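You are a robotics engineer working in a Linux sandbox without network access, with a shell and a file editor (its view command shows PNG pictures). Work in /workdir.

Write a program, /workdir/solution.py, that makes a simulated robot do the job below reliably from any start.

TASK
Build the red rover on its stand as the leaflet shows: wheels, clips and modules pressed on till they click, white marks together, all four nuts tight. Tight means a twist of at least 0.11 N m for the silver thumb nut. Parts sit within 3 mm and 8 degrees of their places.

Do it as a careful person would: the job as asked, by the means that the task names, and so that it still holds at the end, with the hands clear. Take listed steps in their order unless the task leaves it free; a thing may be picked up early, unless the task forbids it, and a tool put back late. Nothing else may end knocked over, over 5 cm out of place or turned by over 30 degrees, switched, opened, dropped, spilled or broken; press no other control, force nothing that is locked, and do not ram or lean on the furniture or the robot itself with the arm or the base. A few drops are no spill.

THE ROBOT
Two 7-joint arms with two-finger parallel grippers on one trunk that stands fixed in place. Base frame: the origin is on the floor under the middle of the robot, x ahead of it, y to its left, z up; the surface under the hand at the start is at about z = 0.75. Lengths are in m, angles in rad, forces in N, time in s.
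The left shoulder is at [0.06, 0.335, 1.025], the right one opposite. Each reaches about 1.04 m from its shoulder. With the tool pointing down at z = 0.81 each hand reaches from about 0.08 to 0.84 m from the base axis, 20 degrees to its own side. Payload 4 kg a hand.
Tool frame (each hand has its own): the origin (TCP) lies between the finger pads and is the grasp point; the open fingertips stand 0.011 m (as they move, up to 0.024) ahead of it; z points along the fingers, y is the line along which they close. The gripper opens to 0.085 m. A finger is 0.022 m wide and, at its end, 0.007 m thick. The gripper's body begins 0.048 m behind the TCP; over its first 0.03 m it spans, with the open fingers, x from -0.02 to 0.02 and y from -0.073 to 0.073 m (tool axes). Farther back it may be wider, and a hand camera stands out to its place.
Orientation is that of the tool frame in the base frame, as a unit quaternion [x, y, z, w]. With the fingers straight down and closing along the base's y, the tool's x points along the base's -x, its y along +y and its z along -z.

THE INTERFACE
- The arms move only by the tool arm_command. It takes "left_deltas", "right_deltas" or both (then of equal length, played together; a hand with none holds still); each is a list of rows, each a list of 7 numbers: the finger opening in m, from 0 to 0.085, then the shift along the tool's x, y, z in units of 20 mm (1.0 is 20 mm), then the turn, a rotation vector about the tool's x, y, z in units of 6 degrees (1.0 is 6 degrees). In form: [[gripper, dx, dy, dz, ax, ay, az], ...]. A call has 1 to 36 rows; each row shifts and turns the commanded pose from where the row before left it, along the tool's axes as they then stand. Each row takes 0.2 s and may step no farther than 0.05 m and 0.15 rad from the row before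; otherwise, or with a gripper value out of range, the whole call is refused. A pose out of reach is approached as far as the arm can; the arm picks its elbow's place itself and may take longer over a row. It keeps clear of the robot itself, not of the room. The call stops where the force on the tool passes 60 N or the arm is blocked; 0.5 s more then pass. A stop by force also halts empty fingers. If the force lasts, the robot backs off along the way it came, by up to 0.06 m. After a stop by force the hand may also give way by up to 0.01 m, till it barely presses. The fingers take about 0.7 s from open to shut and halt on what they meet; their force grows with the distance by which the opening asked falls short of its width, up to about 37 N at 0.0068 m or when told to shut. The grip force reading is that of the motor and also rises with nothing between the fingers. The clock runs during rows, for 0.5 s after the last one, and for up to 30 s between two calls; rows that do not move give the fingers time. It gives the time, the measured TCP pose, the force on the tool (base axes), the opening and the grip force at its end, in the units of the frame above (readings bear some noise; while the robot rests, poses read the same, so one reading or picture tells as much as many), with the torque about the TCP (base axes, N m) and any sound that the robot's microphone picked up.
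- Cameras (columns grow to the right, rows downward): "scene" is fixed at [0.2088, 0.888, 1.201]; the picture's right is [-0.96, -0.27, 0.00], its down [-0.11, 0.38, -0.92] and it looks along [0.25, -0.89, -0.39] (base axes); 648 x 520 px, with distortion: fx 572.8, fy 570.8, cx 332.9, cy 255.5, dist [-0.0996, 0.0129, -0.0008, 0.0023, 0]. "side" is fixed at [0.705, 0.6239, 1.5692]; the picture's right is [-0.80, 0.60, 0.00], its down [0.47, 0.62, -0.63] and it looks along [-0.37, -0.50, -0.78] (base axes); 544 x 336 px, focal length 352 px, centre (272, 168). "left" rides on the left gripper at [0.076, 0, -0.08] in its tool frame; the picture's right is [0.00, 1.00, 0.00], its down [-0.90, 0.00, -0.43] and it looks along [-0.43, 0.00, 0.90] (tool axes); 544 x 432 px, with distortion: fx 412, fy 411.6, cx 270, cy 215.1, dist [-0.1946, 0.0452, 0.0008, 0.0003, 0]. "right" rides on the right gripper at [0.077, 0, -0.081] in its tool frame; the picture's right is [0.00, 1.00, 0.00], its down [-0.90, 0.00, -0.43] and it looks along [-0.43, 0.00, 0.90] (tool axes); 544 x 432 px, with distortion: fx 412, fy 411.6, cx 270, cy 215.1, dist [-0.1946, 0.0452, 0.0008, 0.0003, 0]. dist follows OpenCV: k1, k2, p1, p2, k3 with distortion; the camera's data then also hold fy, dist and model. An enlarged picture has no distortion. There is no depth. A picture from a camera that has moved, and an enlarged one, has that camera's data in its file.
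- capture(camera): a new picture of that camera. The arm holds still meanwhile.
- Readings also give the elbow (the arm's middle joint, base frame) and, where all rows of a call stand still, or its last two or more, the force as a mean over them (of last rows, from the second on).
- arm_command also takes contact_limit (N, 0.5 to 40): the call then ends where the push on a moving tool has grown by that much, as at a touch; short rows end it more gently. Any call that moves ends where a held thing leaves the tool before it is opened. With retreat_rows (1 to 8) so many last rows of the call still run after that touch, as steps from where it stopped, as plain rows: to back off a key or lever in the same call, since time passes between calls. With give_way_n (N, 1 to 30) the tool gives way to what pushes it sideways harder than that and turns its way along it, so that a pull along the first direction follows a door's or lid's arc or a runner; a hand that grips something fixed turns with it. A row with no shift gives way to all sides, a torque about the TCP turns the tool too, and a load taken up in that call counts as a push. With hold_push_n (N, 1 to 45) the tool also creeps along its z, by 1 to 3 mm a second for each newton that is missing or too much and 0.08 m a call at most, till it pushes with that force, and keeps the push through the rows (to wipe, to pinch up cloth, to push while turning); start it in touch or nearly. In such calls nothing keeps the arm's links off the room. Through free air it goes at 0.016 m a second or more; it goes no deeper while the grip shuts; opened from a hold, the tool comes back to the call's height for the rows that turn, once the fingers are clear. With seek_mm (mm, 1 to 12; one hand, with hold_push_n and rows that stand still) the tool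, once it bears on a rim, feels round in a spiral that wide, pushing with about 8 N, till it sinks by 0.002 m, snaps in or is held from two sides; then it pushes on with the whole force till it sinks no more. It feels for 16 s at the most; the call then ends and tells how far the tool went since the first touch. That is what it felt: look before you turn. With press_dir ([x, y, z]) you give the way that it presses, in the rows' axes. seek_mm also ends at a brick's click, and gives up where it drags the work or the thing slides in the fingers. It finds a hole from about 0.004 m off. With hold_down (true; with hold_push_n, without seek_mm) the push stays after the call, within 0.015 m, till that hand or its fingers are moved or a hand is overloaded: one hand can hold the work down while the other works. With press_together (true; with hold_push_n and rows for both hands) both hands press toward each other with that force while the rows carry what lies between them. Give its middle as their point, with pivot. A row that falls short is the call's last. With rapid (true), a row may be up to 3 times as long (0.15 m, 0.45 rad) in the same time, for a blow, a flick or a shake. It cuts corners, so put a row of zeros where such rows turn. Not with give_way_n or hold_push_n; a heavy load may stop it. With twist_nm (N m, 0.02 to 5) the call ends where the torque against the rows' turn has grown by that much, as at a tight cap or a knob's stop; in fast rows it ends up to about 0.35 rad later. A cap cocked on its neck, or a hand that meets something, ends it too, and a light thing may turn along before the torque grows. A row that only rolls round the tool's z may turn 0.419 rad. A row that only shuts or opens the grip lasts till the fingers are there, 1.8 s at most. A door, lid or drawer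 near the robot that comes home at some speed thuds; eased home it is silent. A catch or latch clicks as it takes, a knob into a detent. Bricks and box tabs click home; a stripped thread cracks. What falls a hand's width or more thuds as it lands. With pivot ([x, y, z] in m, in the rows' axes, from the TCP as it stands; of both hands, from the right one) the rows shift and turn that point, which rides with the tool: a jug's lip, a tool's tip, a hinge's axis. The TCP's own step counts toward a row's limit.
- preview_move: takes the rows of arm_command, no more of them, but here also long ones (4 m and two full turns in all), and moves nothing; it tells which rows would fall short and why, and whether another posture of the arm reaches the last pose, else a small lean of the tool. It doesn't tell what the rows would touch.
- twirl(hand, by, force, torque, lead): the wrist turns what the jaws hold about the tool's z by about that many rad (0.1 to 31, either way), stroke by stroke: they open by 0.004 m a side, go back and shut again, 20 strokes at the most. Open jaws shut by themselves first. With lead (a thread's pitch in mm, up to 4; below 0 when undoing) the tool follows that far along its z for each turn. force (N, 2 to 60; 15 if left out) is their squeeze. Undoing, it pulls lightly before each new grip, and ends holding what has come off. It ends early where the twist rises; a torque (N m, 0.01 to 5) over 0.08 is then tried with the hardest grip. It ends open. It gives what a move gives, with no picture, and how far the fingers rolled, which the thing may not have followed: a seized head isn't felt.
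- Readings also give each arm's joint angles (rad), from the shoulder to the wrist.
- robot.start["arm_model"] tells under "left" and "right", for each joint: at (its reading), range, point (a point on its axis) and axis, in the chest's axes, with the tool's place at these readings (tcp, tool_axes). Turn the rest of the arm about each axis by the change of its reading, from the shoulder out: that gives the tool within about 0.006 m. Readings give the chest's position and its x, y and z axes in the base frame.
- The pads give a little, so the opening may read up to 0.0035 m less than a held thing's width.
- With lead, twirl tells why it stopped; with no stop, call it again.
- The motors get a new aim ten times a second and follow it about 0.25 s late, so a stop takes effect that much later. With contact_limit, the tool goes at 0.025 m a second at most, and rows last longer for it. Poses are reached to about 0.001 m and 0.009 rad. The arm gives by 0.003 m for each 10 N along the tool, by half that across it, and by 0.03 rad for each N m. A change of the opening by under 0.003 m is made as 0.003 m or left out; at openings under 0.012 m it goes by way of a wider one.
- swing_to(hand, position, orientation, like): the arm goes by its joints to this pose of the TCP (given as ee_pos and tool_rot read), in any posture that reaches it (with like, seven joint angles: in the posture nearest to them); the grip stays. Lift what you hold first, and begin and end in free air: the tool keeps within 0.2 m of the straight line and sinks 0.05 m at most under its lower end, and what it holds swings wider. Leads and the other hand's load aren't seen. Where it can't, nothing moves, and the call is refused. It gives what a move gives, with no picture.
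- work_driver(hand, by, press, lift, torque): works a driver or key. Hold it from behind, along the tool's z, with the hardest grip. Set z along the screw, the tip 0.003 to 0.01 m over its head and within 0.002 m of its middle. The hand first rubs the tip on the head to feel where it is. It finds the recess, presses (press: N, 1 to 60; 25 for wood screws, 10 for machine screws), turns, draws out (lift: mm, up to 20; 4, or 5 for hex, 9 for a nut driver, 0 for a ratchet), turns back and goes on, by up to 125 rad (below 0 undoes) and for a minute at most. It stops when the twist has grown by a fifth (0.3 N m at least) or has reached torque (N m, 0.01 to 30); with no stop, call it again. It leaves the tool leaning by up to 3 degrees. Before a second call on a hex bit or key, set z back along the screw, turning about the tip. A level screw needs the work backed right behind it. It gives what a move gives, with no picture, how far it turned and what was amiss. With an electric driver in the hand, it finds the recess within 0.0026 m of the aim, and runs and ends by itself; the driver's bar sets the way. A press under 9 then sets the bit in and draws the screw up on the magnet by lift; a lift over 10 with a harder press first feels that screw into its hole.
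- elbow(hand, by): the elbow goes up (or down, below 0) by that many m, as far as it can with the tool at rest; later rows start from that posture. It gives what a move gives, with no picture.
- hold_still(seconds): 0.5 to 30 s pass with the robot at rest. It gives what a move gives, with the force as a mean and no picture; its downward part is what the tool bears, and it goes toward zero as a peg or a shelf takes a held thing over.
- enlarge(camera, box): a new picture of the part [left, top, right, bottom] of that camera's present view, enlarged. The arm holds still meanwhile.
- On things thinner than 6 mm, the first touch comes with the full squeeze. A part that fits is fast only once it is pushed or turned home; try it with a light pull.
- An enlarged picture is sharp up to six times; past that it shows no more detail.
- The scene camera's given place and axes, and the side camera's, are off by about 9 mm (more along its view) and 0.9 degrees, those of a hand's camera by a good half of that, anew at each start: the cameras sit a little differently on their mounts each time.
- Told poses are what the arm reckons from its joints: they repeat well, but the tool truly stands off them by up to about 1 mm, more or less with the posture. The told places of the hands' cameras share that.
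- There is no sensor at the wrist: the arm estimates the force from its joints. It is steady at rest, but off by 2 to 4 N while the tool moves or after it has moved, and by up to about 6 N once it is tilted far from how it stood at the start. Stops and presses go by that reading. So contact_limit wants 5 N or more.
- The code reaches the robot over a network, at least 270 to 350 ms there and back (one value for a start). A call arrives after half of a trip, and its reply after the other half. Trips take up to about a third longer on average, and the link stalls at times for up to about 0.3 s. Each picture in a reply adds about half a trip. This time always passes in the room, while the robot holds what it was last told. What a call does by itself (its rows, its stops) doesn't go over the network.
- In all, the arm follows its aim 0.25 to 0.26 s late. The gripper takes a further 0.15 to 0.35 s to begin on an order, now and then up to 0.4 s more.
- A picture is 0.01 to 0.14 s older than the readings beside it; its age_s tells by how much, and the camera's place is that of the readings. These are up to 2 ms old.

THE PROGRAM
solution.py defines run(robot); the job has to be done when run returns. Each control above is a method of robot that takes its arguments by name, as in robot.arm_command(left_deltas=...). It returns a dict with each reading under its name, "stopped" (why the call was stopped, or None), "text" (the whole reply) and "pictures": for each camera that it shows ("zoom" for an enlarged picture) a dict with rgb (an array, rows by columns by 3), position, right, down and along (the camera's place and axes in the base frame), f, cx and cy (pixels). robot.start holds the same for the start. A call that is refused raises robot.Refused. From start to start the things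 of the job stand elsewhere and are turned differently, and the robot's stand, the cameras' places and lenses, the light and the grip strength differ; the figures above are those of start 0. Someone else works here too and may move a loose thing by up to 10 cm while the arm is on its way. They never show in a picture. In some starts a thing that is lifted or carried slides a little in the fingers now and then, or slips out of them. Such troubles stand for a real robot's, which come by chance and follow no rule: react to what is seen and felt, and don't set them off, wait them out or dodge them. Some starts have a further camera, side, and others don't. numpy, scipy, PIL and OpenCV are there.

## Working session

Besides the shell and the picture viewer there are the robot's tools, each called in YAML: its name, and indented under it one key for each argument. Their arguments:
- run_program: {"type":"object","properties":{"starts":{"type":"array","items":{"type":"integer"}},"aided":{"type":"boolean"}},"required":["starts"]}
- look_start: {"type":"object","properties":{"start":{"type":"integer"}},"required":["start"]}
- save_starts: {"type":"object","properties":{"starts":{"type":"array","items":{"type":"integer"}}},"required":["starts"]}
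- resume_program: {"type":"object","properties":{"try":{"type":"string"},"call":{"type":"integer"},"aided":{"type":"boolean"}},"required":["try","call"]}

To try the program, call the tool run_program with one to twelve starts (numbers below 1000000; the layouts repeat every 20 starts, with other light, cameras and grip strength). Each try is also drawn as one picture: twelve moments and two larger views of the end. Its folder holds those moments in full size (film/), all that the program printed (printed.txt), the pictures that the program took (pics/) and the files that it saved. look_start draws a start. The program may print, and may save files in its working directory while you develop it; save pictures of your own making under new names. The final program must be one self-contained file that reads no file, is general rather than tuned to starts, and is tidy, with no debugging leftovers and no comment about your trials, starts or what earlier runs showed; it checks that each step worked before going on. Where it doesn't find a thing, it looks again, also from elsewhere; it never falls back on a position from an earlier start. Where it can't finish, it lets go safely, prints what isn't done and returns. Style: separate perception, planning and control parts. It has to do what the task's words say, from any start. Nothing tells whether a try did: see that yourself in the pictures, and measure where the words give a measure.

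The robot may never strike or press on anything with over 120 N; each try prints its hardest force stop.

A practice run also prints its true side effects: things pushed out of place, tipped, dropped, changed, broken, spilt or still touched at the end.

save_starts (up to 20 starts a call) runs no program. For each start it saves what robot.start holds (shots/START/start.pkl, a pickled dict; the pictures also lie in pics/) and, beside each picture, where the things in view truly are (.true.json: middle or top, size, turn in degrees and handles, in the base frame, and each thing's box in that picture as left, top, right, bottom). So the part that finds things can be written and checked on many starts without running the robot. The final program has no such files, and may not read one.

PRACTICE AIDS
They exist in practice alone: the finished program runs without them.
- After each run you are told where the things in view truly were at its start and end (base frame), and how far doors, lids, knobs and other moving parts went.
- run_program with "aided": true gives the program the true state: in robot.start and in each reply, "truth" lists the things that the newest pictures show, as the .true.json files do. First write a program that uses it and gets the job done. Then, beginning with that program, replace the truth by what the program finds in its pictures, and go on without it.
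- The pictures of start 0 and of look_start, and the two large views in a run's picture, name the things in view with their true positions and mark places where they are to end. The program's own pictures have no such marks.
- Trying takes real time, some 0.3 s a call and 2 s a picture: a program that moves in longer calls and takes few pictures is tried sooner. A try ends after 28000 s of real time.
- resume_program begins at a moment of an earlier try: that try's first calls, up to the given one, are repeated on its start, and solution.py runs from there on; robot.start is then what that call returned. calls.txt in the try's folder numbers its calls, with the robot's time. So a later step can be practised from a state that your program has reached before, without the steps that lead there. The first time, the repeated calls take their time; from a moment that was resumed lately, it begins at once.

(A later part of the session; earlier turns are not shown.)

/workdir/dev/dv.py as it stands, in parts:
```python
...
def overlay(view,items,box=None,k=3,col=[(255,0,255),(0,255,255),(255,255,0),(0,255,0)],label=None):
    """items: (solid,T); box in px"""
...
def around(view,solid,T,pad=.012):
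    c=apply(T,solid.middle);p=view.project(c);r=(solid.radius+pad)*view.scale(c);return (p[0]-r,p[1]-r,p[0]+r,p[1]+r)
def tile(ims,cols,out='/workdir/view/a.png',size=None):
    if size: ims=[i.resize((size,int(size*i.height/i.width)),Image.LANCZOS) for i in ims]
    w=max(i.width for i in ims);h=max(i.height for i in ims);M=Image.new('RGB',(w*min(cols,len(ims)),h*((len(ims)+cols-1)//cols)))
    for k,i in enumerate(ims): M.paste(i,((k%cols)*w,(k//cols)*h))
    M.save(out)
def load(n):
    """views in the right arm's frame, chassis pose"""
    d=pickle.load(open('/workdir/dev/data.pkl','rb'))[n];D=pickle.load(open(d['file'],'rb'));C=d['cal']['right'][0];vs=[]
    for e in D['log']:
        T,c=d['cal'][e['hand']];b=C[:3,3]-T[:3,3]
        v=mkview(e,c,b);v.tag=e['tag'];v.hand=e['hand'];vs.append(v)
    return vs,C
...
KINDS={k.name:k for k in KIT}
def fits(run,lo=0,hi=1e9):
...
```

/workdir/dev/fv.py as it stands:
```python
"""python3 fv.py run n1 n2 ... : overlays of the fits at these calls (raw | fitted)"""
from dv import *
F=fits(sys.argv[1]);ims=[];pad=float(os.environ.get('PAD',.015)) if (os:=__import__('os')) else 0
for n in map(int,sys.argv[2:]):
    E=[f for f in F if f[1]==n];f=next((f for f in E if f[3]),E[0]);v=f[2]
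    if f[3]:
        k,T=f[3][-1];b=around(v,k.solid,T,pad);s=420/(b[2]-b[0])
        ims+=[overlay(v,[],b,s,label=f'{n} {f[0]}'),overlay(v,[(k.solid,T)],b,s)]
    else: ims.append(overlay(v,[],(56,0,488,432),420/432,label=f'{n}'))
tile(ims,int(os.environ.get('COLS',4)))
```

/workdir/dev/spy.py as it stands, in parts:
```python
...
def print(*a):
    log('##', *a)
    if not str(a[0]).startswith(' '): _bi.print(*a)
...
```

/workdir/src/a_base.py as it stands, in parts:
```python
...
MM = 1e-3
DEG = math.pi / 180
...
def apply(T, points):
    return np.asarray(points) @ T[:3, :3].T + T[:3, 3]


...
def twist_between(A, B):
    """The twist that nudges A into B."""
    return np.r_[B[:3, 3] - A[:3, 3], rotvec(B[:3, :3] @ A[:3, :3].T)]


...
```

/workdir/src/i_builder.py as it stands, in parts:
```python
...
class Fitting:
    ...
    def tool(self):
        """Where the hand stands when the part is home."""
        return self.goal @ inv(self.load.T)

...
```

View /workdir/view/a.png

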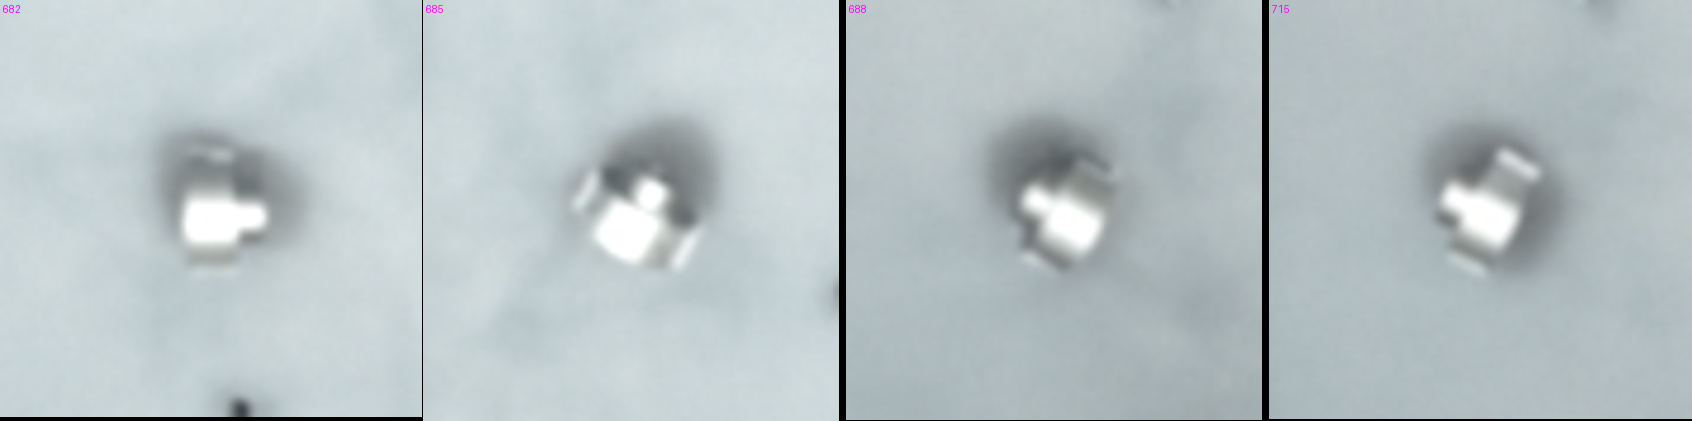

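```bash
cd /workdir && cat src/c_vision.py
```

```text
from b_models import *


# ======================================================================================
# Perception: fitting the models' edges to pictures
# ======================================================================================

HUES = {RED: (2, 14, 0.22), YELLOW: (50, 14, 0.25), BLUE: (222, 17, 0.30),
        ORANGE: (26, 12, 0.42), GREEN: (130, 40, 0.15), CYAN: (182, 16, 0.25)}
TINT = np.zeros((12, 3))
for _paint, _rgb in {RED: (1, 0, 0), YELLOW: (1, 0.8, 0), BLUE: (0, 0.3, 1), ORANGE: (1, 0.45, 0),
                     GREEN: (0, 1, 0.2), CYAN: (0, 1, 1)}.items():
    TINT[_paint] = unit(np.array(_rgb) - np.mean(_rgb))
SHADE = np.zeros(12)
SHADE[[BLACK, HOLE, WHITE]] = -0.6, -1.0, 1.0
EDGE_BINS = 8
RANGE_ERROR = 0.01


def ramp(value, low, high):
    return np.clip((value - low) / (high - low), 0, 1)


def recent(method):
    """A property that is kept only for the last few views, as it takes much memory."""
    return property(functools.lru_cache(10)(method))


class View:
    """A picture, the place of its camera, and what of the robot stands in it."""

    def __init__(self, picture, position=None, correction=None, blockers=()):
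        u, _, vt = np.linalg.svd(np.c_[picture["right"], picture["down"], picture["along"]])
        self.told = pose(picture["position"] if position is None else position, u @ vt)
        self.T = self.told if correction is None else self.told @ correction
        self.f = np.array([picture["f"], picture.get("fy", picture["f"])], float)
        self.centre = np.array([picture["cx"], picture["cy"]], float)
        self.dist = np.array(picture["dist"], float) if "dist" in picture else None
        self.rgb = np.ascontiguousarray(picture["rgb"][..., :3])
        self.size = np.array(self.rgb.shape[1::-1])
        self.blockers = list(blockers)

    def with_pixels(self, rgb):
        """A view from the same place that shows this picture of any size."""
        other = View.__new__(View)
        other.told, other.T, other.dist, other.blockers = self.told, self.T, self.dist, self.blockers
        other.rgb, other.size = rgb, np.array(rgb.shape[1::-1])
        other.f, other.centre = self.f * other.size / self.size, (self.centre + 0.5) * other.size / self.size - 0.5
        return other

    def half(self):
        """The same view with half as many pixels."""
        size = np.round(self.size / math.sqrt(2)).astype(int)
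        return self.with_pixels(cv2.resize(self.rgb, tuple(size), interpolation=cv2.INTER_AREA))

    def coarse(self, point, pixel):
        """The view reduced till a pixel covers about that length at this point."""
        return self if self.scale(point) * pixel < 1.2 or self.size[1] < 70 else self.half.coarse(point, pixel)

    @property
    def eye(self):
        return self.T[:3, 3]

    def project(self, points):
        local = (np.asarray(points) - self.eye) @ self.T[:3, :3]
        p = local[..., :2] / np.maximum(local[..., 2:], 0.01)
        if self.dist is not None:
            k1, k2, p1, p2, k3 = self.dist
            r2 = np.minimum((p * p).sum(-1, keepdims=True), 4)
            p = (p * (1 + r2 * (k1 + r2 * (k2 + r2 * k3))) + 2 * p * (p @ [p2, p1])[..., None] + r2 * [p2, p1])
        return p * self.f + self.centre

    def on_level(self, pixel, z):
        """The point at height z that shows at this pixel."""
        p = (np.asarray(pixel, float) - self.centre) / self.f
        if self.dist is not None:
            p = cv2.undistortPoints(p.reshape(1, 1, 2), np.eye(3), self.dist).ravel()
        ray = self.T[:3, :3] @ np.r_[p, 1]
        return self.eye + ray * (z - self.eye[2]) / min(ray[2], -0.05)

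    def scale(self, point):
        """Pixels for each metre at this point."""
        return self.f[0] / max(0.02, (point - self.eye) @ self.T[:3, 2])

    def inside(self, pixels, border=3):
        return ((pixels >= border) & (pixels <= self.size - 1 - border)).all(-1)

    def hidden(self, points, others=(), slack=0.5 * MM):
        """Which points lie behind the fingers or the other (solid, pose) pairs."""
        rays = points - self.eye
        ranges = np.linalg.norm(rays, axis=1)
        rays = rays / ranges[:, None]
        hidden = np.zeros(len(points), bool)
        for solid, T in [*self.blockers, *others]:
            toward = apply(T, solid.middle) - self.eye
            along = rays @ toward
            near = np.flatnonzero((toward @ toward - along ** 2 < solid.radius ** 2) & (along - solid.radius < ranges))
            if len(near):
                hidden[near] |= solid.cast(apply(inv(T), self.eye), rays[near] @ T[:3, :3])[0] < ranges[near] - slack
        return hidden

    def shows(self, points, others=(), border=3):
        points = np.atleast_2d(points)
        return self.inside(self.project(points), border) & ~self.hidden(points, others)

    @recent
    def smooth(self):
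        return cv2.GaussianBlur(self.rgb.astype(np.float32) / 255, (0, 0), 0.8)

    def grain(self):
        """The size of the brightness steps that noise alone makes."""
        steps = np.linalg.norm(self.smooth[::3, 1:] - self.smooth[::3, :-1], axis=2)
        return max(0.003, float(np.median(steps)))

    @recent
    def paints(self):
        """For each paint, how well each pixel agrees with it (0 to 255)."""
        hue, saturation, value = cv2.split(cv2.cvtColor(self.smooth, cv2.COLOR_RGB2HSV))
        maps = np.zeros((12, *hue.shape), np.uint8)
        coloured, usual = 255 * ramp(value * saturation, 0.03, 0.07), np.median(value[::3, ::3])
        for paint, (middle, width, least) in HUES.items():
            off = 180 - np.abs(np.abs(hue - middle) - 180)
            maps[paint] = coloured * ramp(off, width + 5, width - 3) * ramp(saturation, least - 0.06, least + 0.08)
        plain = 255 * np.maximum(ramp(saturation, 0.4, 0.25), ramp(value * saturation, 0.09, 0.05))
        maps[[STEEL, GREY]] = plain
        maps[WHITE] = plain * ramp(value, 0.7 * usual, min(0.9, 1.3 * usual))
        maps[BLACK] = plain * (0.6 + 0.4 * ramp(value, usual, 0.6 * usual))
        maps[HOLE] = 255 * (0.5 + 0.5 * ramp(value, usual, 0.6 * usual))
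        return maps

    @recent
    def edge_maps(self):
        """For each direction across an edge, how clearly each pixel lies on one (0 to 255)."""
        gx, gy = (cv2.Sobel(self.smooth, cv2.CV_32F, dx, 1 - dx, scale=1 / 8) for dx in (1, 0))
        xx, xy, yy = (cv2.transform(a * b, np.ones((1, 3))) for a, b in ((gx, gx), (gx, gy), (gy, gy)))
        steps = [np.sqrt(np.maximum(c * c * xx + 2 * c * s * xy + s * s * yy, 0))
                 for c, s in ((math.cos(a), math.sin(a)) for a in np.arange(EDGE_BINS) * math.pi / EDGE_BINS)]
        maps = []
        for k, across in enumerate(steps):
            excess = np.maximum(across - 1.5 * steps[k - EDGE_BINS // 2] - self.grain, 0)
            maps.append((255 * excess / (excess + 0.02 + 2 * self.grain)).astype(np.uint8))
        return np.array(maps)


@dataclass
class Outline:
    """Sample points on the edges of a solid that a view should show."""
    points: np.ndarray
    tangents: np.ndarray
    paints: np.ndarray
    weights: np.ndarray

    def project(self, T, view):
        """World points, their pixels, and the unit normals from the first paint to the second."""
        world = apply(T, self.points)
        pixels = view.project(world)
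        along = view.project(world + 1e-4 * self.tangents @ T[:3, :3].T) - pixels
        along /= np.linalg.norm(along, axis=1, keepdims=True) + 1e-12
        return world, pixels, along[:, ::-1] * (-1, 1)


def outline_of(solid, T, view, others=(), most=400):
    eye = apply(inv(T), view.eye)
    facing = solid.planes[:, :3] @ eye + solid.planes[:, 3] > 0
    a, b = facing[solid.edges[:, 2]], facing[solid.edges[:, 3]]
    ends = solid.vertices[solid.edges[(a != b) | (a & b & solid.sharp), :2]]
    pixels = view.project(apply(T, ends))
    lengths = np.minimum(np.linalg.norm(pixels[:, 1] - pixels[:, 0], axis=1), 1500)
    lengths[((pixels < 0).all(1) | (pixels > view.size).all(1)).any(1)] = 0
    reach = np.cumsum(lengths)
    stations = np.arange(0.7, reach[-1], max(2.5, reach[-1] / (1.6 * most)))
    index = np.searchsorted(reach, stations)
    spans = ends[index, 1] - ends[index, 0]
    points = ends[index, 1] - spans * ((reach[index] - stations) / lengths[index])[:, None]
    keep = view.shows(apply(T, points), others)
    points, tangents = points[keep], spans[keep] / np.linalg.norm(spans[keep], axis=1, keepdims=True)

    rays = points - eye
    ranges = np.linalg.norm(rays, axis=1)
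    rays /= ranges[:, None]
    aside = cross(rays, tangents)
    sine = np.linalg.norm(aside, axis=1)
    aside *= (1 / view.f[0] / (sine + 1e-9))[:, None]
    hits, faces = (r.reshape(4, -1) for r in
                   solid.cast(eye, np.vstack([rays + k * aside for k in (-1.2, 1.2, -0.02, 0.02)])))
    paints = np.where(np.isfinite(hits[:2]), solid.paints[faces[:2]], BARE)
    bend = (solid.planes[faces[0], :3] * solid.planes[faces[1], :3]).sum(1)
    border = paints[0] != paints[1]
    keep = (hits[2:].min(0) > ranges - 0.3 * MM) & (sine > 0.15) & (border | ((bend < 0.8) & (paints[0] != BARE)))
    weights = np.where(border, 1.0, np.where(bend < 0.4, 0.5, 0.2))
    return Outline(points[keep], tangents[keep], paints.T[keep], weights[keep])


def find_edges(view, outline, pixels, normals, reach):
    """Offset along each normal to the picture's best matching edge, and how clear that is (0 to 1)."""
    step = 0.5 if reach <= 6 else 1.0
    offsets = np.arange(-reach - 2, reach + 2.01, step)
    profile = 0
    for shift in (-1.5, 0, 1.5):
        at = ((pixels + shift * normals[:, ::-1] * (1, -1))[:, None]
              + offsets[:, None] * normals[:, None]).astype(np.float32)
        profile = profile + cv2.remap(view.smooth, at[..., 0], at[..., 1], cv2.INTER_CUBIC,
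                                      borderMode=cv2.BORDER_REPLICATE) / 3
    slope = np.linalg.norm(profile[:, 2:] - profile[:, :-2], axis=2) / (2 * step)
    k = int(2 / step)
    before, after = profile[:, :-2 * k], profile[:, 2 * k:]
    peak, lower, upper = (slope[:, k - 1 + s:slope.shape[1] - k + 1 + s] for s in (0, -1, 1))

    def tint(rgb):
        return (rgb - rgb.mean(2, keepdims=True)) / (rgb.max(2, keepdims=True) + 0.1)

    first, second = outline.paints.T
    hue_step = ((tint(after) - tint(before)) * (TINT[second] - TINT[first])[:, None]).sum(2)
    shade_step = (after - before).mean(2) * (SHADE[second] - SHADE[first])[:, None]
    agreement = np.clip(0.7 + 0.6 * np.tanh(hue_step / 0.1) + 0.3 * np.tanh(shade_step / 0.05), 0.05, 1.0)
    excess = np.maximum(peak - 1.5 * view.grain, 0)
    clear = np.where((peak >= upper) & (peak > lower), excess / (excess + 0.008 + view.grain), 0) * agreement
    best = (clear * np.exp(-0.5 * (offsets[k:-k] / (0.8 * reach)) ** 2)).argmax(1)
    rows = np.arange(len(best))
    a, b, c = lower[rows, best], peak[rows, best], upper[rows, best]
    fine = np.clip(0.5 * (a - c) / np.minimum(a - 2 * b + c, -1e-6), -0.5, 0.5)
    return offsets[k:-k][best] + fine * step, clear[rows, best]


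def edge_equations(view, outline, T, reach):
    """Normal equations for the twist of T that brings the outline onto the picture's edges."""
    if len(outline.points) < 6:
        return np.zeros((6, 6)), np.zeros(6)
    world, pixels, normals = outline.project(T, view)
    offsets, clear = find_edges(view, outline, pixels, normals, reach)
    weights = outline.weights * clear ** 2 / (1 + (offsets / (0.4 * reach)) ** 2) / max(1.0, reach / 2) ** 2
    push = np.stack([((view.project(world + 1e-5 * axis) - pixels) * normals).sum(1) / 1e-5 for axis in (X, Y, Z)], 1)
    J = np.c_[push, cross(world - T[:3, 3], push)]
    return J.T @ (J * weights[:, None]), J.T @ (weights * offsets)


def spread(shift, angle, axes=None):
    """Weight matrix of a pose that is known to within these shifts and angles along the given axes."""
    frame = np.kron(np.eye(2), np.eye(3) if axes is None else axes)
    sigmas = np.r_[np.broadcast_to(shift, 3), np.broadcast_to(angle, 3)]
    return frame @ np.diag(4 / sigmas ** 2) @ frame.T


def range_doubt(view, point):
    """The covariance that goes with judging the range of a thing by its size in one picture."""
    ray = np.r_[point - view.eye, 0, 0, 0]
    return np.outer(ray, ray) * RANGE_ERROR ** 2 / 4


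def fit_pose(solid, T, views, prior, reach, others=(), expected=None, most=400):
    """Refine a pose, first seeking edges `reach` metres off; `prior` holds it near the expected one."""
    expected = T if expected is None else expected
    widest = max(view.scale(apply(T, solid.middle)) for view in views) * reach
    rounds = max(0, math.ceil(math.log(max(widest, 2) / 2, 1.4))) + 3
    doubts = [range_doubt(view, apply(T, solid.middle)) for view in views]
    outlines = None
    for index in range(rounds):
        if index % 3 == 0:
            outlines = [outline_of(solid, T, view, others, most) for view in views]
        H, g = prior.copy(), prior @ twist_between(T, expected)
        for view, outline, doubt in zip(views, outlines, doubts):
            pixels = view.scale(apply(T, solid.middle)) * reach / 1.4 ** index
            dH, dg = edge_equations(view, outline, T, int(np.clip(round(pixels), 2, 40)))
            softened = np.linalg.inv(np.eye(6) + dH @ doubt)
            H, g = H + softened @ dH, g + softened @ dg
        T = nudged(T, np.linalg.solve(H, g))
    return T


def face_points(solid, T, view, others=(), across=12):
    """Points spread over the visible faces of a solid, and their paints."""
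    eye = apply(inv(T), view.eye)
    toward = unit(solid.middle - eye)
    u = unit(cross(toward, [0.3, 0.5, 0.8]))
    frame = np.array([u, cross(toward, u)])
    flat = (solid.vertices - solid.middle) @ frame.T
    grid = np.stack(np.meshgrid(*(np.linspace(a, b, 2 * across + 1)[1::2] for a, b in zip(flat.min(0), flat.max(0)))), -1)
    rays = solid.middle + grid.reshape(-1, 2) @ frame - eye
    ranges, faces = solid.cast(eye, rays)
    hit = np.isfinite(ranges)
    points = eye + rays[hit] * ranges[hit, None]
    keep = view.shows(apply(T, points), others)
    return points[keep], solid.paints[faces[hit]][keep], keep.mean() if len(keep) else 0.0


def support(solid, T, view, others=()):
    """How well the picture bears out this pose (0 to 1), and what share of the solid it shows."""
    outline = outline_of(solid, T, view, others)
    points, paints, share = face_points(solid, T, view, others, across=16)
    if len(outline.points) < 10 or len(points) < 5:
        return 0.0, 0.0
    _, pixels, normals = outline.project(T, view)
    slack = max(1.0, 0.2 * MM * view.scale(apply(T, solid.middle)))
    offsets, clear = find_edges(view, outline, pixels, normals, math.ceil(2 * slack))
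    edges = np.average(clear * np.exp(-0.5 * (offsets / slack) ** 2), weights=outline.weights)
    u, v = np.round(view.project(apply(T, points))).astype(int).T
    colours = view.paints[paints, v, u].mean() / 255
    return float(edges * (0.35 + 0.65 * colours)), float(share)


def joint_support(solid, T, views, others=()):
    """The support of all views together, each counted by how much of the solid it shows."""
    scores, shares = np.array([support(solid, T, view, others) for view in views]).T
    return float(scores @ shares ** 2 / (shares @ shares + 0.1 * (1 - shares.max())))


def pad_view(views):
    """The mean of a hand's pictures, in which only its own fingers stay sharp, placed in the tool frame."""
    view = views[0].with_pixels((255 * (np.mean([v.rgb for v in views], 0) / 255) ** 0.7).astype(np.uint8))
    view.told = view.T = CAMERA_IN_TOOL
    view.blockers = [(PAD_LINKS, np.eye(4))]
    return view


def rough_mount(pads):
    """How the hand's camera sits on its mount, as far as the fingers in its picture tell."""
    best = np.eye(4)
    for step, counts in ((np.array([0.005, 0.005, 0.009]), (2, 2, 2)), (np.array([0.002, 0.002, 0.004]), (1, 1, 1))):
        tries = [shifted(best, CAMERA_IN_TOOL[:3, :3] @ (step * k))
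                 for k in itertools.product(*(range(-n, n + 1) for n in counts))]
        fits = [fit_pose(OPEN_PADS, T, [pads], spread(0.01, 0.003), 0.55 * step[0], most=100) for T in tries]
        best = max(fits, key=lambda T: support(OPEN_PADS, T, pads)[0])
    return inv(CAMERA_IN_TOOL) @ inv(best) @ CAMERA_IN_TOOL


def calibrate(views, pads, T, correction):
    """Fit the chassis and the hand camera's seat on its mount to views from several sides."""
    level = spread([0.05, 0.05, 0.02], [0.002, 0.002, 0.3])
    firmness = spread(0.012, 0.02)
    sightings = [(view, CHASSIS, spread(0.5 * MM, 0.0012)) for view in views]
    sightings.append((pads, OPEN_PADS, spread(0.1 * MM, 0.003)))
    for reach in (14, 12, 10, 8, 6, 4, 3, 2, 2, 2):
        H, g = np.zeros((12, 12)), np.zeros(12)
        H[:6, :6], H[6:, 6:] = level, firmness
        g[:6] = level @ twist_between(T, pose(T[:3, 3], rot(heading(T) * Z)))
        g[6:] = -firmness @ np.r_[correction[:3, 3], rotvec(correction)]
        for view, solid, trust in sightings:
            where, loose = (T, 1) if solid is CHASSIS else (np.eye(4), 0)
            view.T = view.told @ correction
            dH, dg = edge_equations(view, outline_of(solid, where, view, most=600), where, reach if loose else 3)
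            softened = np.linalg.inv(np.eye(6) + dH @ np.linalg.inv(trust))
            R = view.told[:3, :3]
            lever = np.cross(np.eye(3), where[:3, 3] - view.eye)
            J = np.c_[loose * np.eye(6), -np.block([[R, -lever @ R], [np.zeros((3, 3)), R]])]
            H, g = H + J.T @ softened @ dH @ J, g + J.T @ softened @ dg
        step = np.linalg.solve(H, g)
        T, correction = nudged(T, step[:6]), nudged(correction, step[6:])
    for view in views:
        view.T = view.told @ correction
    return T, correction
```

```bash
cd /workdir && sed -n '248,312p' runs/024_start39/log.txt | grep -v "swing\|err" | cut -c1-200; sed -n '378,412p' runs/024_start39/log.txt | grep -v "swing\|err" | cut -c1-200
```

```text
=== clip seat [-36.  46.   0.] R cost 0.8 w26 open[37.6 33.6] 0>0 from [ 674.2 -360.   750.5] to [444.9 -76.6 780.1] (0s)
228 arm_c R x1 op85 d[0. 0. 0.] t617 p[ 660.5 -383.7  855.2] F[0.5 3.4 1.9] w84.7 g0   
231 captu R pic48   
   sight clip 0.64 [-1.1 -0.6 -0.7 -5.1  0.8  3.3]
232 arm_c R x1 op38 d[0. 0. 0.] t634 p[ 674.3 -360.5  857.2] F[-1.  -0.3 -0.2] w37.4 g0   
233 arm_c R x1 op38 d[ 0.9  1.  25.6] t636 p[ 673.4 -360.6  832.1] F[-0.8  1.6  2.1] w37.4 g0   
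234 arm_c R x2 op38 d[ 0.2  0.2 50.5] t638 p[ 672.5 -361.   781.2] F[-2.1  2.2  1.8] w37.4 g0 {'contact_limit': 8.0}  
235 arm_c R x1 op0 d[0. 0. 0.] t640 p[ 672.3 -360.6  781.4] F[-1.5  2.2  1.5] w25.5 g47   
236 arm_c R x3 op0 d[   0.4   -0.2 -100. ] t642 p[ 672.8 -360.3  881.5] F[-0.3  1.6 -0.6] w25.5 g46   
239 arm_c R x1 op0 d[-0.1  0.3 13.4] t649 p[445.9 -77.  868.3] F[ 0.8 -0.3  1.5] w25.5 g46   
241 captu R pic49   
   held clip 0.44 tool axes [-0.1  0.   0.  -4.3 11.3 -0.5]
   seat [-0.   0.3  0.1  0.6  0.5 -1.3]
242 arm_c R x2 op0 d[ 0.6 -0.4 29.8] t653 p[445.7 -76.3 837.7] F[-0.1  1.6  1.3] w25.5 g47   
244 captu R pic50   
   held clip 0.44 tool axes [ -3.6   0.2   1.9  -3.1 -65.1   5.5]
   seat [ 0.2 -0.  -0.   0.  -0.2  0.1]
245 arm_c R x1 op0 d[ 1.6  0.1 -2.5] t657 p[447.7 -76.3 841.1] F[-0.3  1.5  1.4] w25.5 g47   
246 arm_c R x1 op0 d[-1.6  0.3 28.1] t660 p[447.3 -76.8 817.9] F[-0.6  1.5  2.2] w25.5 g47 {'contact_limit': 10.0} stopped in row 1: TOUCH 
247 arm_c R x3 op0 d[0. 0. 0.] t661 p[447.3 -76.6 817.9] F[-3.   0.4 11.4] w25.5 g48 {'hold_push_n': 12.0, 'press_dir': [-0.06, 0.01, 1.0]}  
249 arm_c R x1 op0 d[-0.3  0.   4.9] t664 p[447.3 -76.4 817.9] F[-0.1  2.1  1.5] w25.5 g46 {'contact_limit': 10.0} stopped in row 1: TOUCH 
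250 arm_c R x3 op0 d[0. 0. 0.] t665 p[447.3 -76.4 817.8] F[-3.3 -0.2 13. ] w25.5 g47 {'hold_push_n': 12.0, 'press_dir': [-0.06, 0.01, 1.0]}  
252 arm_c R x6 op0 d[0. 0. 0.] t668 p[447.3 -76.4 817.8] F[-2.5  0.4 22.4] w25.5 g46 {'hold_push_n': 22.0, 'press_dir': [-0.22, 0.12, 0.97]}  
253 arm_c R x6 op0 d[0. 0. 0.] t670 p[447.1 -76.4 817.7] F[-3.9  0.  34.4] w25.5 g47 {'hold_push_n': 34.0, 'press_dir': [-0.23, 0.11, 0.97]}  
254 arm_c R x6 op0 d[0. 0. 0.] t672 p[446.4 -76.2 815.7] F[-6.1 -1.7 45.4] w25.5 g47 {'hold_push_n': 45.0, 'press_dir': [-0.24, 0.12, 0.96]}  
256 arm_c R x1 op34 d[0. 0. 0.] t675 p[446.1 -76.2 815.4] F[0.2 2.9 1.1] w33.3 g0   
257 arm_c R x2 op34 d[  3.6  -0.4 -44.9] t676 p[446.1 -76.2 861.6] F[-0.7  1.7  0.7] w33.7 g0   
258 arm_c R x1 op0 d[0. 0. 0.] t678 p[446.2 -76.2 861.1] F[-0.5  1.9  0.8] w0.0 g32   
259 arm_c R x1 op0 d[ 1.7  0.5 20.7] t679 p[450.2 -76.7 840.1] F[-0.8  1.5  0.5] w0.0 g33 {'contact_limit': 10.0}  
260 arm_c R x1 op0 d[-1.2 -0.1  7.4] t680 p[449.5 -76.6 833.8] F[0.9 0.3 3.1] w0.0 g36 {'contact_limit': 10.0}  
261 arm_c R x6 op0 d[0. 0. 0.] t682 p[447.8 -77.5 827.7] F[-1.5 -1.4 22.5] w0.0 g37 {'hold_push_n': 22.0, 'press_dir': [-0.24, 0.12, 0.96]}  
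262 arm_c R x6 op0 d[0. 0. 0.] t684 p[447.8 -77.6 827.6] F[-3.4 -3.4 35.5] w0.0 g37 {'hold_push_n': 34.0, 'press_dir': [-0.25, 0.12, 0.96]}  
264 arm_c R x2 op0 d[  6.3  -1.2 -74.7] t687 p[447.7 -77.7 902.9] F[-0.1  1.3  0. ] w0.0 g33   
## Trying again: the clip did not click.
=== clip seat [-36.  46.   0.] R cost 1.4 w26 open[37.6 33.6] 1>0 from [444.4 -76.  781.6] to [444.9 -76.6 780.1] (0s)
265 arm_c R x1 op85 d[0. 0. 0.] t689 p[447.3 -77.8 902.3] F[-0.2  1.4  0.1] w85.1 g0   
268 captu R pic51   
   sight clip 0.54 [ -4.8  -0.1   0.6   3.  -68.9   8.5]
=== clip seat [-36.  46.   0.] L cost 1.5 w26 open[37.6 33.6] 5>0 from [439.6 -76.1 782.2] to [444.9 -76.6 780.1] (0s)
270 arm_c L x1 op85 d[0. 0. 0.] t700 p[ 300.4  550.9 1099.4] F[-0.6  0.4 -0.1] w85.1 g0   
273 captu L pic52   
   sight clip 0.58 [  0.4   0.4  -0.    3.6 -31.    2.3]
274 arm_c L x1 op38 d[0. 0. 0.] t709 p[437.3 -76.  888.3] F[-1.1  0.5 -0.9] w37.4 g0   
275 arm_c L x1 op38 d[-3.2 -0.4 24.9] t710 p[435.9 -75.3 863.1] F[-1.   0.  -0.9] w37.4 g0   
276 arm_c L x2 op38 d[-5.5  0.6 49.6] t712 p[436.8 -75.5 813.6] F[ 0.9 -0.6 -0.1] w37.4 g0 {'contact_limit': 8.0}  
277 arm_c L x1 op0 d[0. 0. 0.] t714 p[436.7 -75.4 813.7] F[ 1.2 -0.7  0.1] w25.5 g48   
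278 arm_c L x2 op0 d[  6.   -0.4 -49.6] t715 p[436.2 -75.1 863.3] F[ 0.1  2.4 -0.2] w25.5 g47   
## DROP clip end [444.8 -76.2 850.3]
=== clip seat [-36.  46.   0.] L cost 4.4 w12 open[24. 20.] 45v>45^ from [404.2 454.1 763.3] to [444.9 -76.6 780.1] (0s)
348 arm_c L x1 op85 d[0. 0. 0.] t956 p[403.  463.  859.8] F[-0.2  1.8 -3. ] w85.1 g0   
351 captu L pic70   
   sight clip 0.24 [  0.6  -0.4  -0.6  -3.6   7.1 -19.4]
## Trying again: the clip is not where it was.
354 captu L pic71   
357 captu L pic72   
360 captu L pic73   
   inspect clip 0.00 [0. 0. 0. 0. 0. 0.]
   find clip  near  | 0.49 [405.2 489.9 763.7] up[0. 0. 1.] 1s
=== clip seat [-36.  46.   0.] L cost 1.0 w26 open[37.6 33.6] 0>0 from [405.2 489.9 749.7] to [444.9 -76.6 780.1] (0s)
363 captu L pic74   
   sight clip 0.44 [ 0.8 -0.9  0.1  0.  -0.  18.6]
364 arm_c L x1 op38 d[0. 0. 0.] t993 p[405.5 490.  855.7] F[-0.4  1.4 -0.4] w38.1 g0   
365 arm_c L x1 op38 d[ 0.8  0.5 24.6] t994 p[406.  489.4 831. ] F[-0.4 -0.1 -1.5] w38.1 g0   
366 arm_c L x2 op38 d[ 0.3 -0.1 49.9] t997 p[406.5 489.5 781.2] F[-0.6  0.7  0.3] w38.1 g0 {'contact_limit': 8.0}  
367 arm_c L x1 op0 d[0. 0. 0.] t999 p[406.6 489.5 781.6] F[-0.6  0.2  0.8] w27.8 g47   
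368 arm_c L x1 op38 d[0. 0. 0.] t1000 p[406.5 489.5 781.6] F[-0.8  0.4  0.4] w37.4 g0   
369 arm_c L x2 op38 d[  0.   0. -75.] t1002 p[406.  489.4 856.6] F[-0.5  0.3 -0.8] w37.4 g0   
## Trying again: the clip could not be gripped.
370 arm_c L x1 op85 d[0. 0. 0.] t1004 p[406.1 489.6 856.5] F[-0.4  0.4 -0.5] w84.7 g0   
373 captu L pic75   
376 captu L pic76   
379 captu L pic77   
   inspect clip 0.00 [0. 0. 0. 0. 0. 0.]
   find clip  near  | 0.53 [405.3 489.6 763.7] up[ 0. -0.  1.] 1s
```

```bash
cd /workdir/dev && export OMP_NUM_THREADS=1 && PAD=.015 COLS=4 python3 fv.py 024_start39 241 244 268 363
```

```text
(no output)
```

View /workdir/view/a.png

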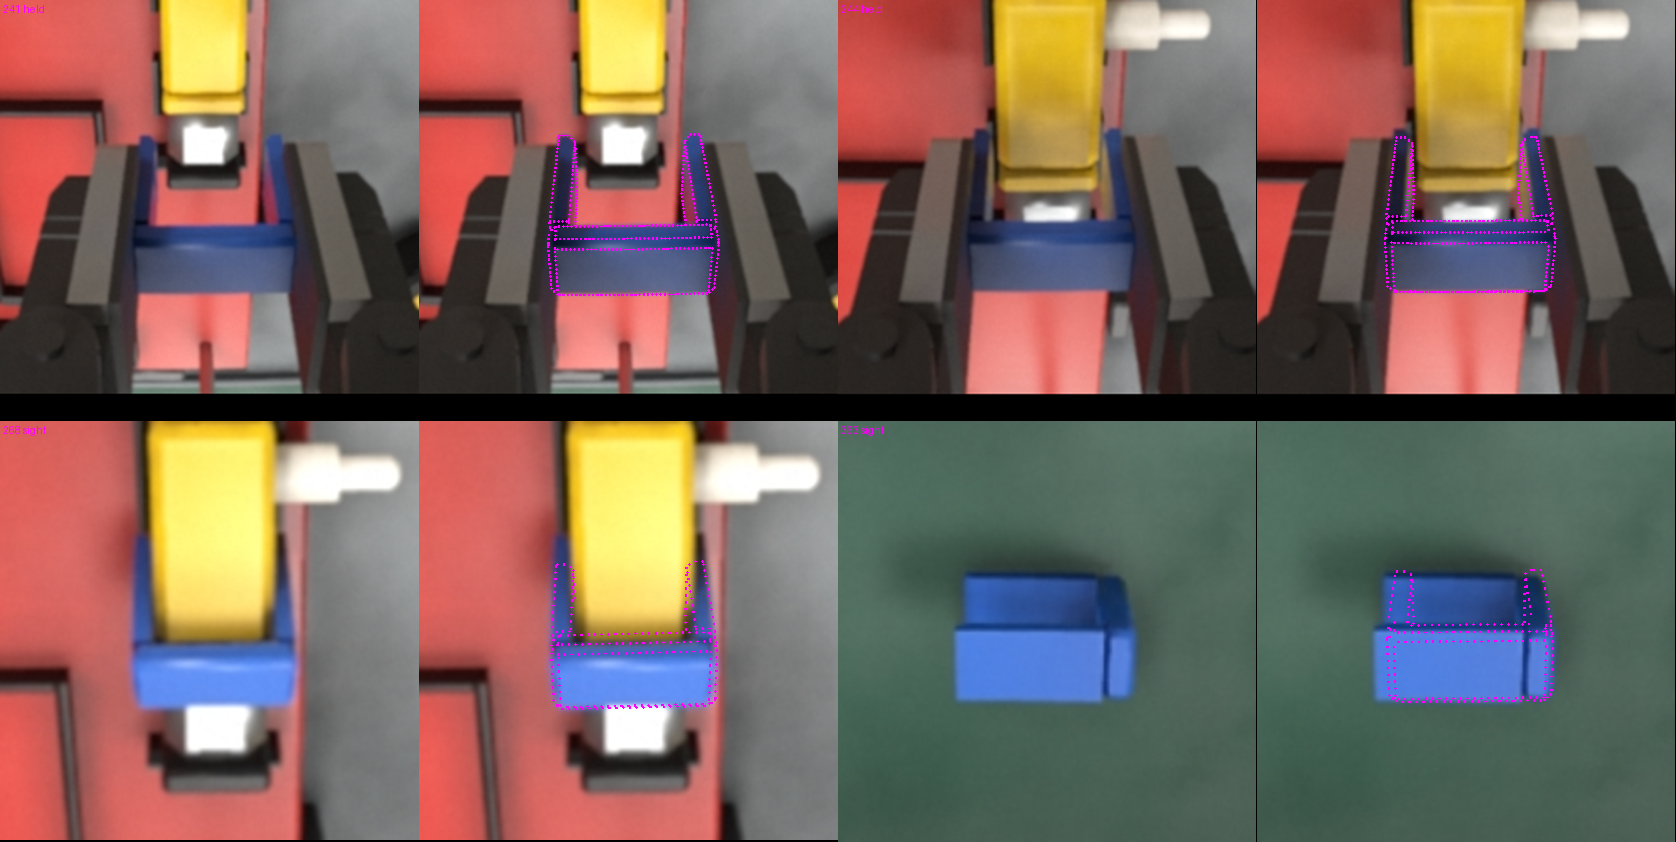

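```bash
cd /workdir/dev && export OMP_NUM_THREADS=1 && cat > t42.py <<'EOF'
from dv import *
run=sys.argv[1];ns=list(map(int,sys.argv[2:]));ims=[]
F=[f for f in fits(run,min(ns),max(ns)) if f[0]=='held' and f[1] in ns]
k,T=F[0][3][0];b=around(F[0][2],k.solid,T,.008);s=520/(b[2]-b[0])
for f in F:
    v=f[2];ims+=[overlay(v,[],b,s,label=str(f[1])),overlay(v,[(k.solid,f[3][0][1])],b,s,label='prior'),overlay(v,[(k.solid,f[3][1][1])],b,s,label='fit')]
tile(ims,3)
EOF
python3 t42.py 024_start39 241 244
```

```text
(no output)
```

View /workdir/view/a.png

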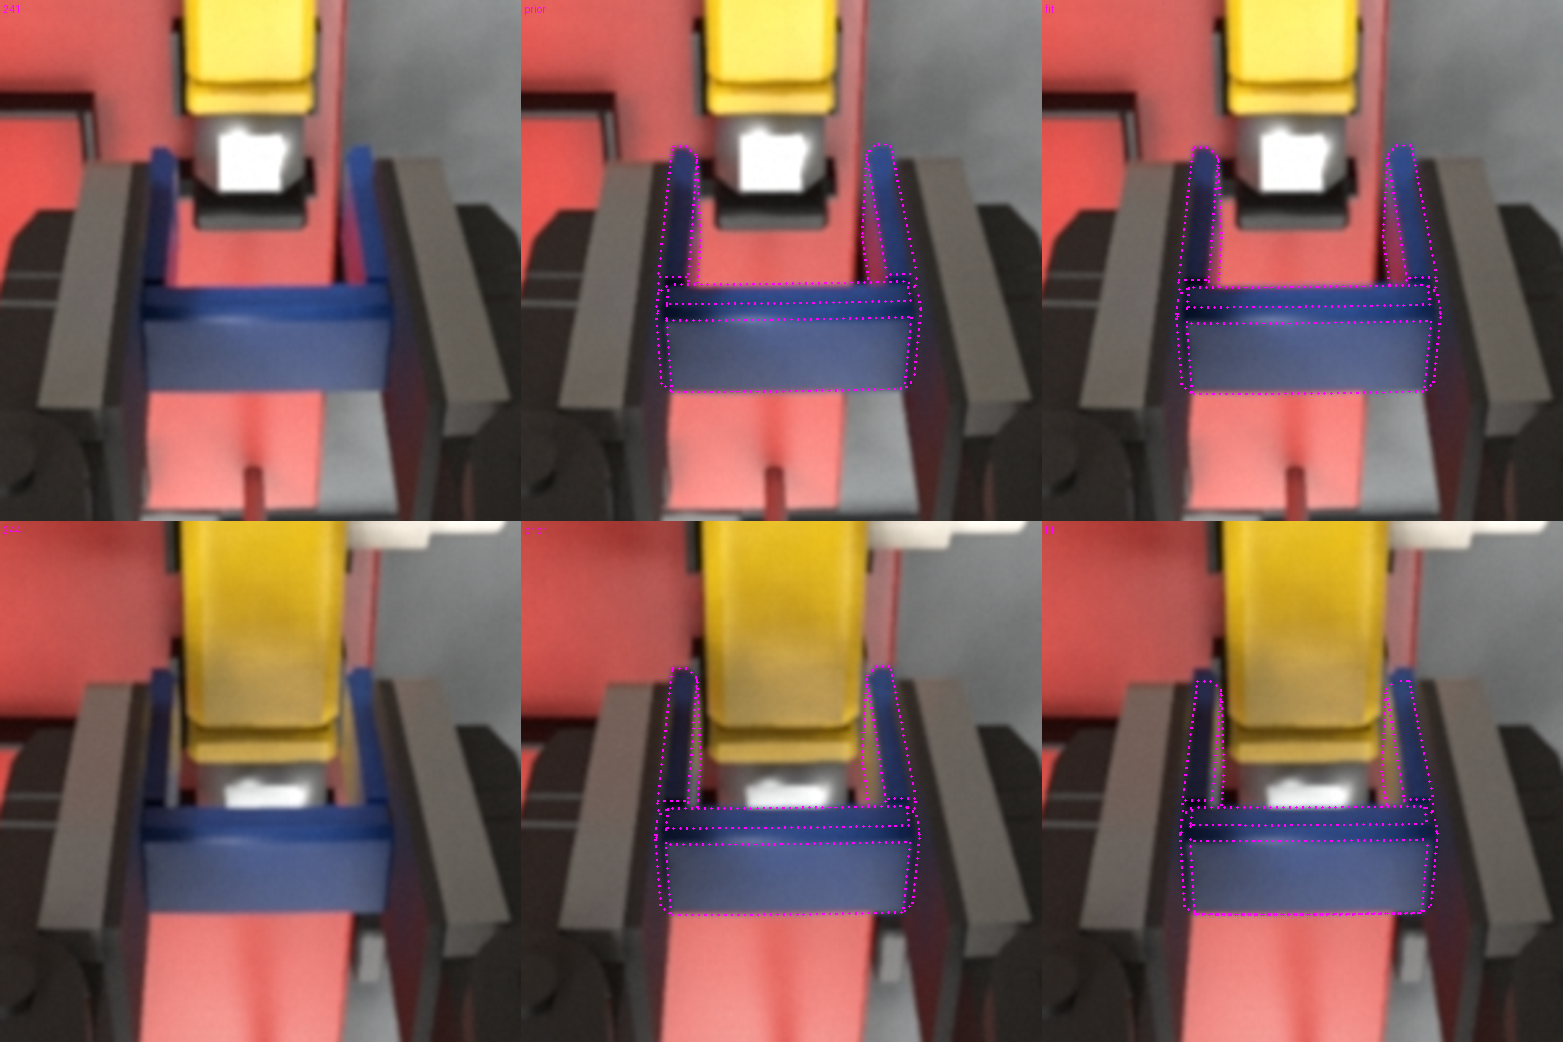

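```bash
cd /workdir/dev && cat t34.py; cat > t43.py <<'EOF'
from dv import *
import re,os
out=[]
for d in sorted(sum((glob.glob(f'/workdir/runs/{r}*') for r in sys.argv[1:]),[])):
    run=os.path.basename(d)
    if not os.path.exists(d+'/fits.pkl'): continue
    f=open(d+'/fits.pkl','rb');last=None
    try:
        while 1:
            e=pickle.load(f)
            if isinstance(e,list): break
            tag,n,dd,items=e
            if tag=='pic': last=(n,dd['rgb'])
            if tag=='held':
                dd['rgb']=last[1];out.append((run,n,dd,items))
    except EOFError: pass
pickle.dump(out,open('held.pkl','wb'));print(len(out))
for run,n,d,items in out:
    k=KINDS[items[0][0]];A,B=items[0][1],items[1][1];tool=d['blockers'][0][1]
    s=(apply(B,k.solid.middle)-apply(A,k.solid.middle))/MM;a=twist_between(A,B)[3:]@tool[:3,:3]/DEG
    if np.linalg.norm(s)>1.3 or abs(a[1])>2.3: print(run[:3],run[9:],n,k.name,'world',s.round(1),'tool',(s@tool[:3,:3]).round(1),'rot %.1f'%a[1],'tilt %.0f'%(math.acos(-tool[2,2])/DEG),'^' if tool[2,0]>0 else 'v')
EOF
export OMP_NUM_THREADS=1; python3 t43.py 021 022 024
```

```text
from dv import *
for run in sys.argv[1:]:
    for tag,n,v,items in fits(run):
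        if tag!='held': continue
        (k,T0),(_,T1)=items;tool=v.blockers[0][1]
        if k is not SPACER and gap_between(T0,T1)[0]<.0017 and gap_between(T0,T1)[1]<.045: continue
        s,T=sight_held(k,T0,v,tool)
        if gap_between(T,T1)[0]>.0003 or gap_between(T0,T)[0]>.0017 or gap_between(T0,T)[1]>.045: print(run,n,k.name,'%.2f'%s,(twist_between(T0,T).reshape(2,3)@tool[:3,:3]).ravel()*1e3,'was',(twist_between(T0,T1).reshape(2,3)@tool[:3,:3]).ravel()[[0,2,4]]*1e3)
889
021 18 147 clip world [-0.2  4.3 -1.6] tool [-4.5  0.2  0.4] rot -13.0 tilt 15 ^
021 18 511 deck world [-1.2  0.  -1.4] tool [-1.1 -0.   1.4] rot -0.2 tilt 0 v
022 32 78 motor world [-0.1 -0.3  0.1] tool [-0.3 -0.1  0.1] rot -3.2 tilt 45 v
022 32 129 motor world [ 0.1  1.2 -1.4] tool [ 0.6 -0.1  1.7] rot -2.3 tilt 60 v
022 33 443 spacer world [ 1.7 -0.1 -1.7] tool [-1.2 -0.1  2. ] rot 0.8 tilt 15 v
022 35 142 motor world [-0.  -0.3 -2.6] tool [ 0.4 -0.   2.5] rot -4.5 tilt 15 v
022 36 430 spacer world [-0.   0.7  1.1] tool [ 0.8 -0.  -1.1] rot -1.1 tilt 1 ^
022 37 120 motor world [-0.   3.2 -0.5] tool [-1.2  0.   3. ] rot -1.9 tilt 60 v
022 37 540 deck world [-0.2 -0.  -5.3] tool [-0.1  0.   5.3] rot -0.4 tilt 0 v
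022 37 729 sonar world [ 0.2  0.2 -4.1] tool [0.2 0.1 4.1] rot -0.1 tilt 0 v
022 42 103 motor world [-1.2 -0.1 -2.9] tool [ 0.9 -1.   2.8] rot -0.7 tilt 30 v
022 42 400 spacer world [-0.   9.6 -2.1] tool [-9.9  0.  -0.4] rot -22.2 tilt 15 ^
022 42 448 spacer world [ 0.  10.  -2.1] tool [-10.2  -0.   -0.5] rot -23.1 tilt 15 ^
024 32 123 motor world [ 0.   0.2 -5.2] tool [-0.2 -0.1  5.2] rot 1.0 tilt 0 ^
024 32 333 wheel world [-0.  -0.6  0.1] tool [ 0.3  0.1 -0.5] rot -3.4 tilt 45 v
024 35 180 motor world [-0.  -0.1 -2.8] tool [-0.   0.1  2.8] rot -1.4 tilt 0 ^
024 35 289 clip world [ 5.9 -9.4 -8.8] tool [-14.    0.2  -1.7] rot -12.3 tilt 45 ^
024 35 434 clip world [ -0.1   0.  -14. ] tool [-7.1 -0.1 12. ] rot 0.2 tilt 30 ^
024 35 547 clip world [-0.3  0.   2.7] tool [-0.3 -0.  -2.7] rot -2.0 tilt 0 v
024 37 100 motor world [-0.1  0.1 -2.2] tool [-0.1 -0.1  2.2] rot -1.4 tilt 0 v
024 37 366 battery world [ 0.4 -1.1 -5. ] tool [-1.2  0.4  5. ] rot -1.3 tilt 1 ^
024 39 244 clip world [-2.7 -0.1 -2. ] tool [-2.7  0.1  2. ] rot -3.7 tilt 0 v
024 41 78 motor world [ 0.  -0.3 -1.8] tool [1.1 0.  1.5] rot 1.0 tilt 45 v
024 41 502 deck world [-0.9  0.  -1.5] tool [-0.9 -0.   1.5] rot -0.2 tilt 0 ^
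024 42 356 spacer world [ 0.  -0.9  1.5] tool [ 0.9 -0.  -1.5] rot -1.7 tilt 0 v
024 43 270 beacon world [ 0.2 -1.4  0.9] tool [-1.3 -0.5 -0.9] rot 0.1 tilt 0 ^
024 43 507 spacer world [-0.5 -1.9  3.1] tool [ 3.6 -0.  -0.8] rot 7.2 tilt 45 ^
```

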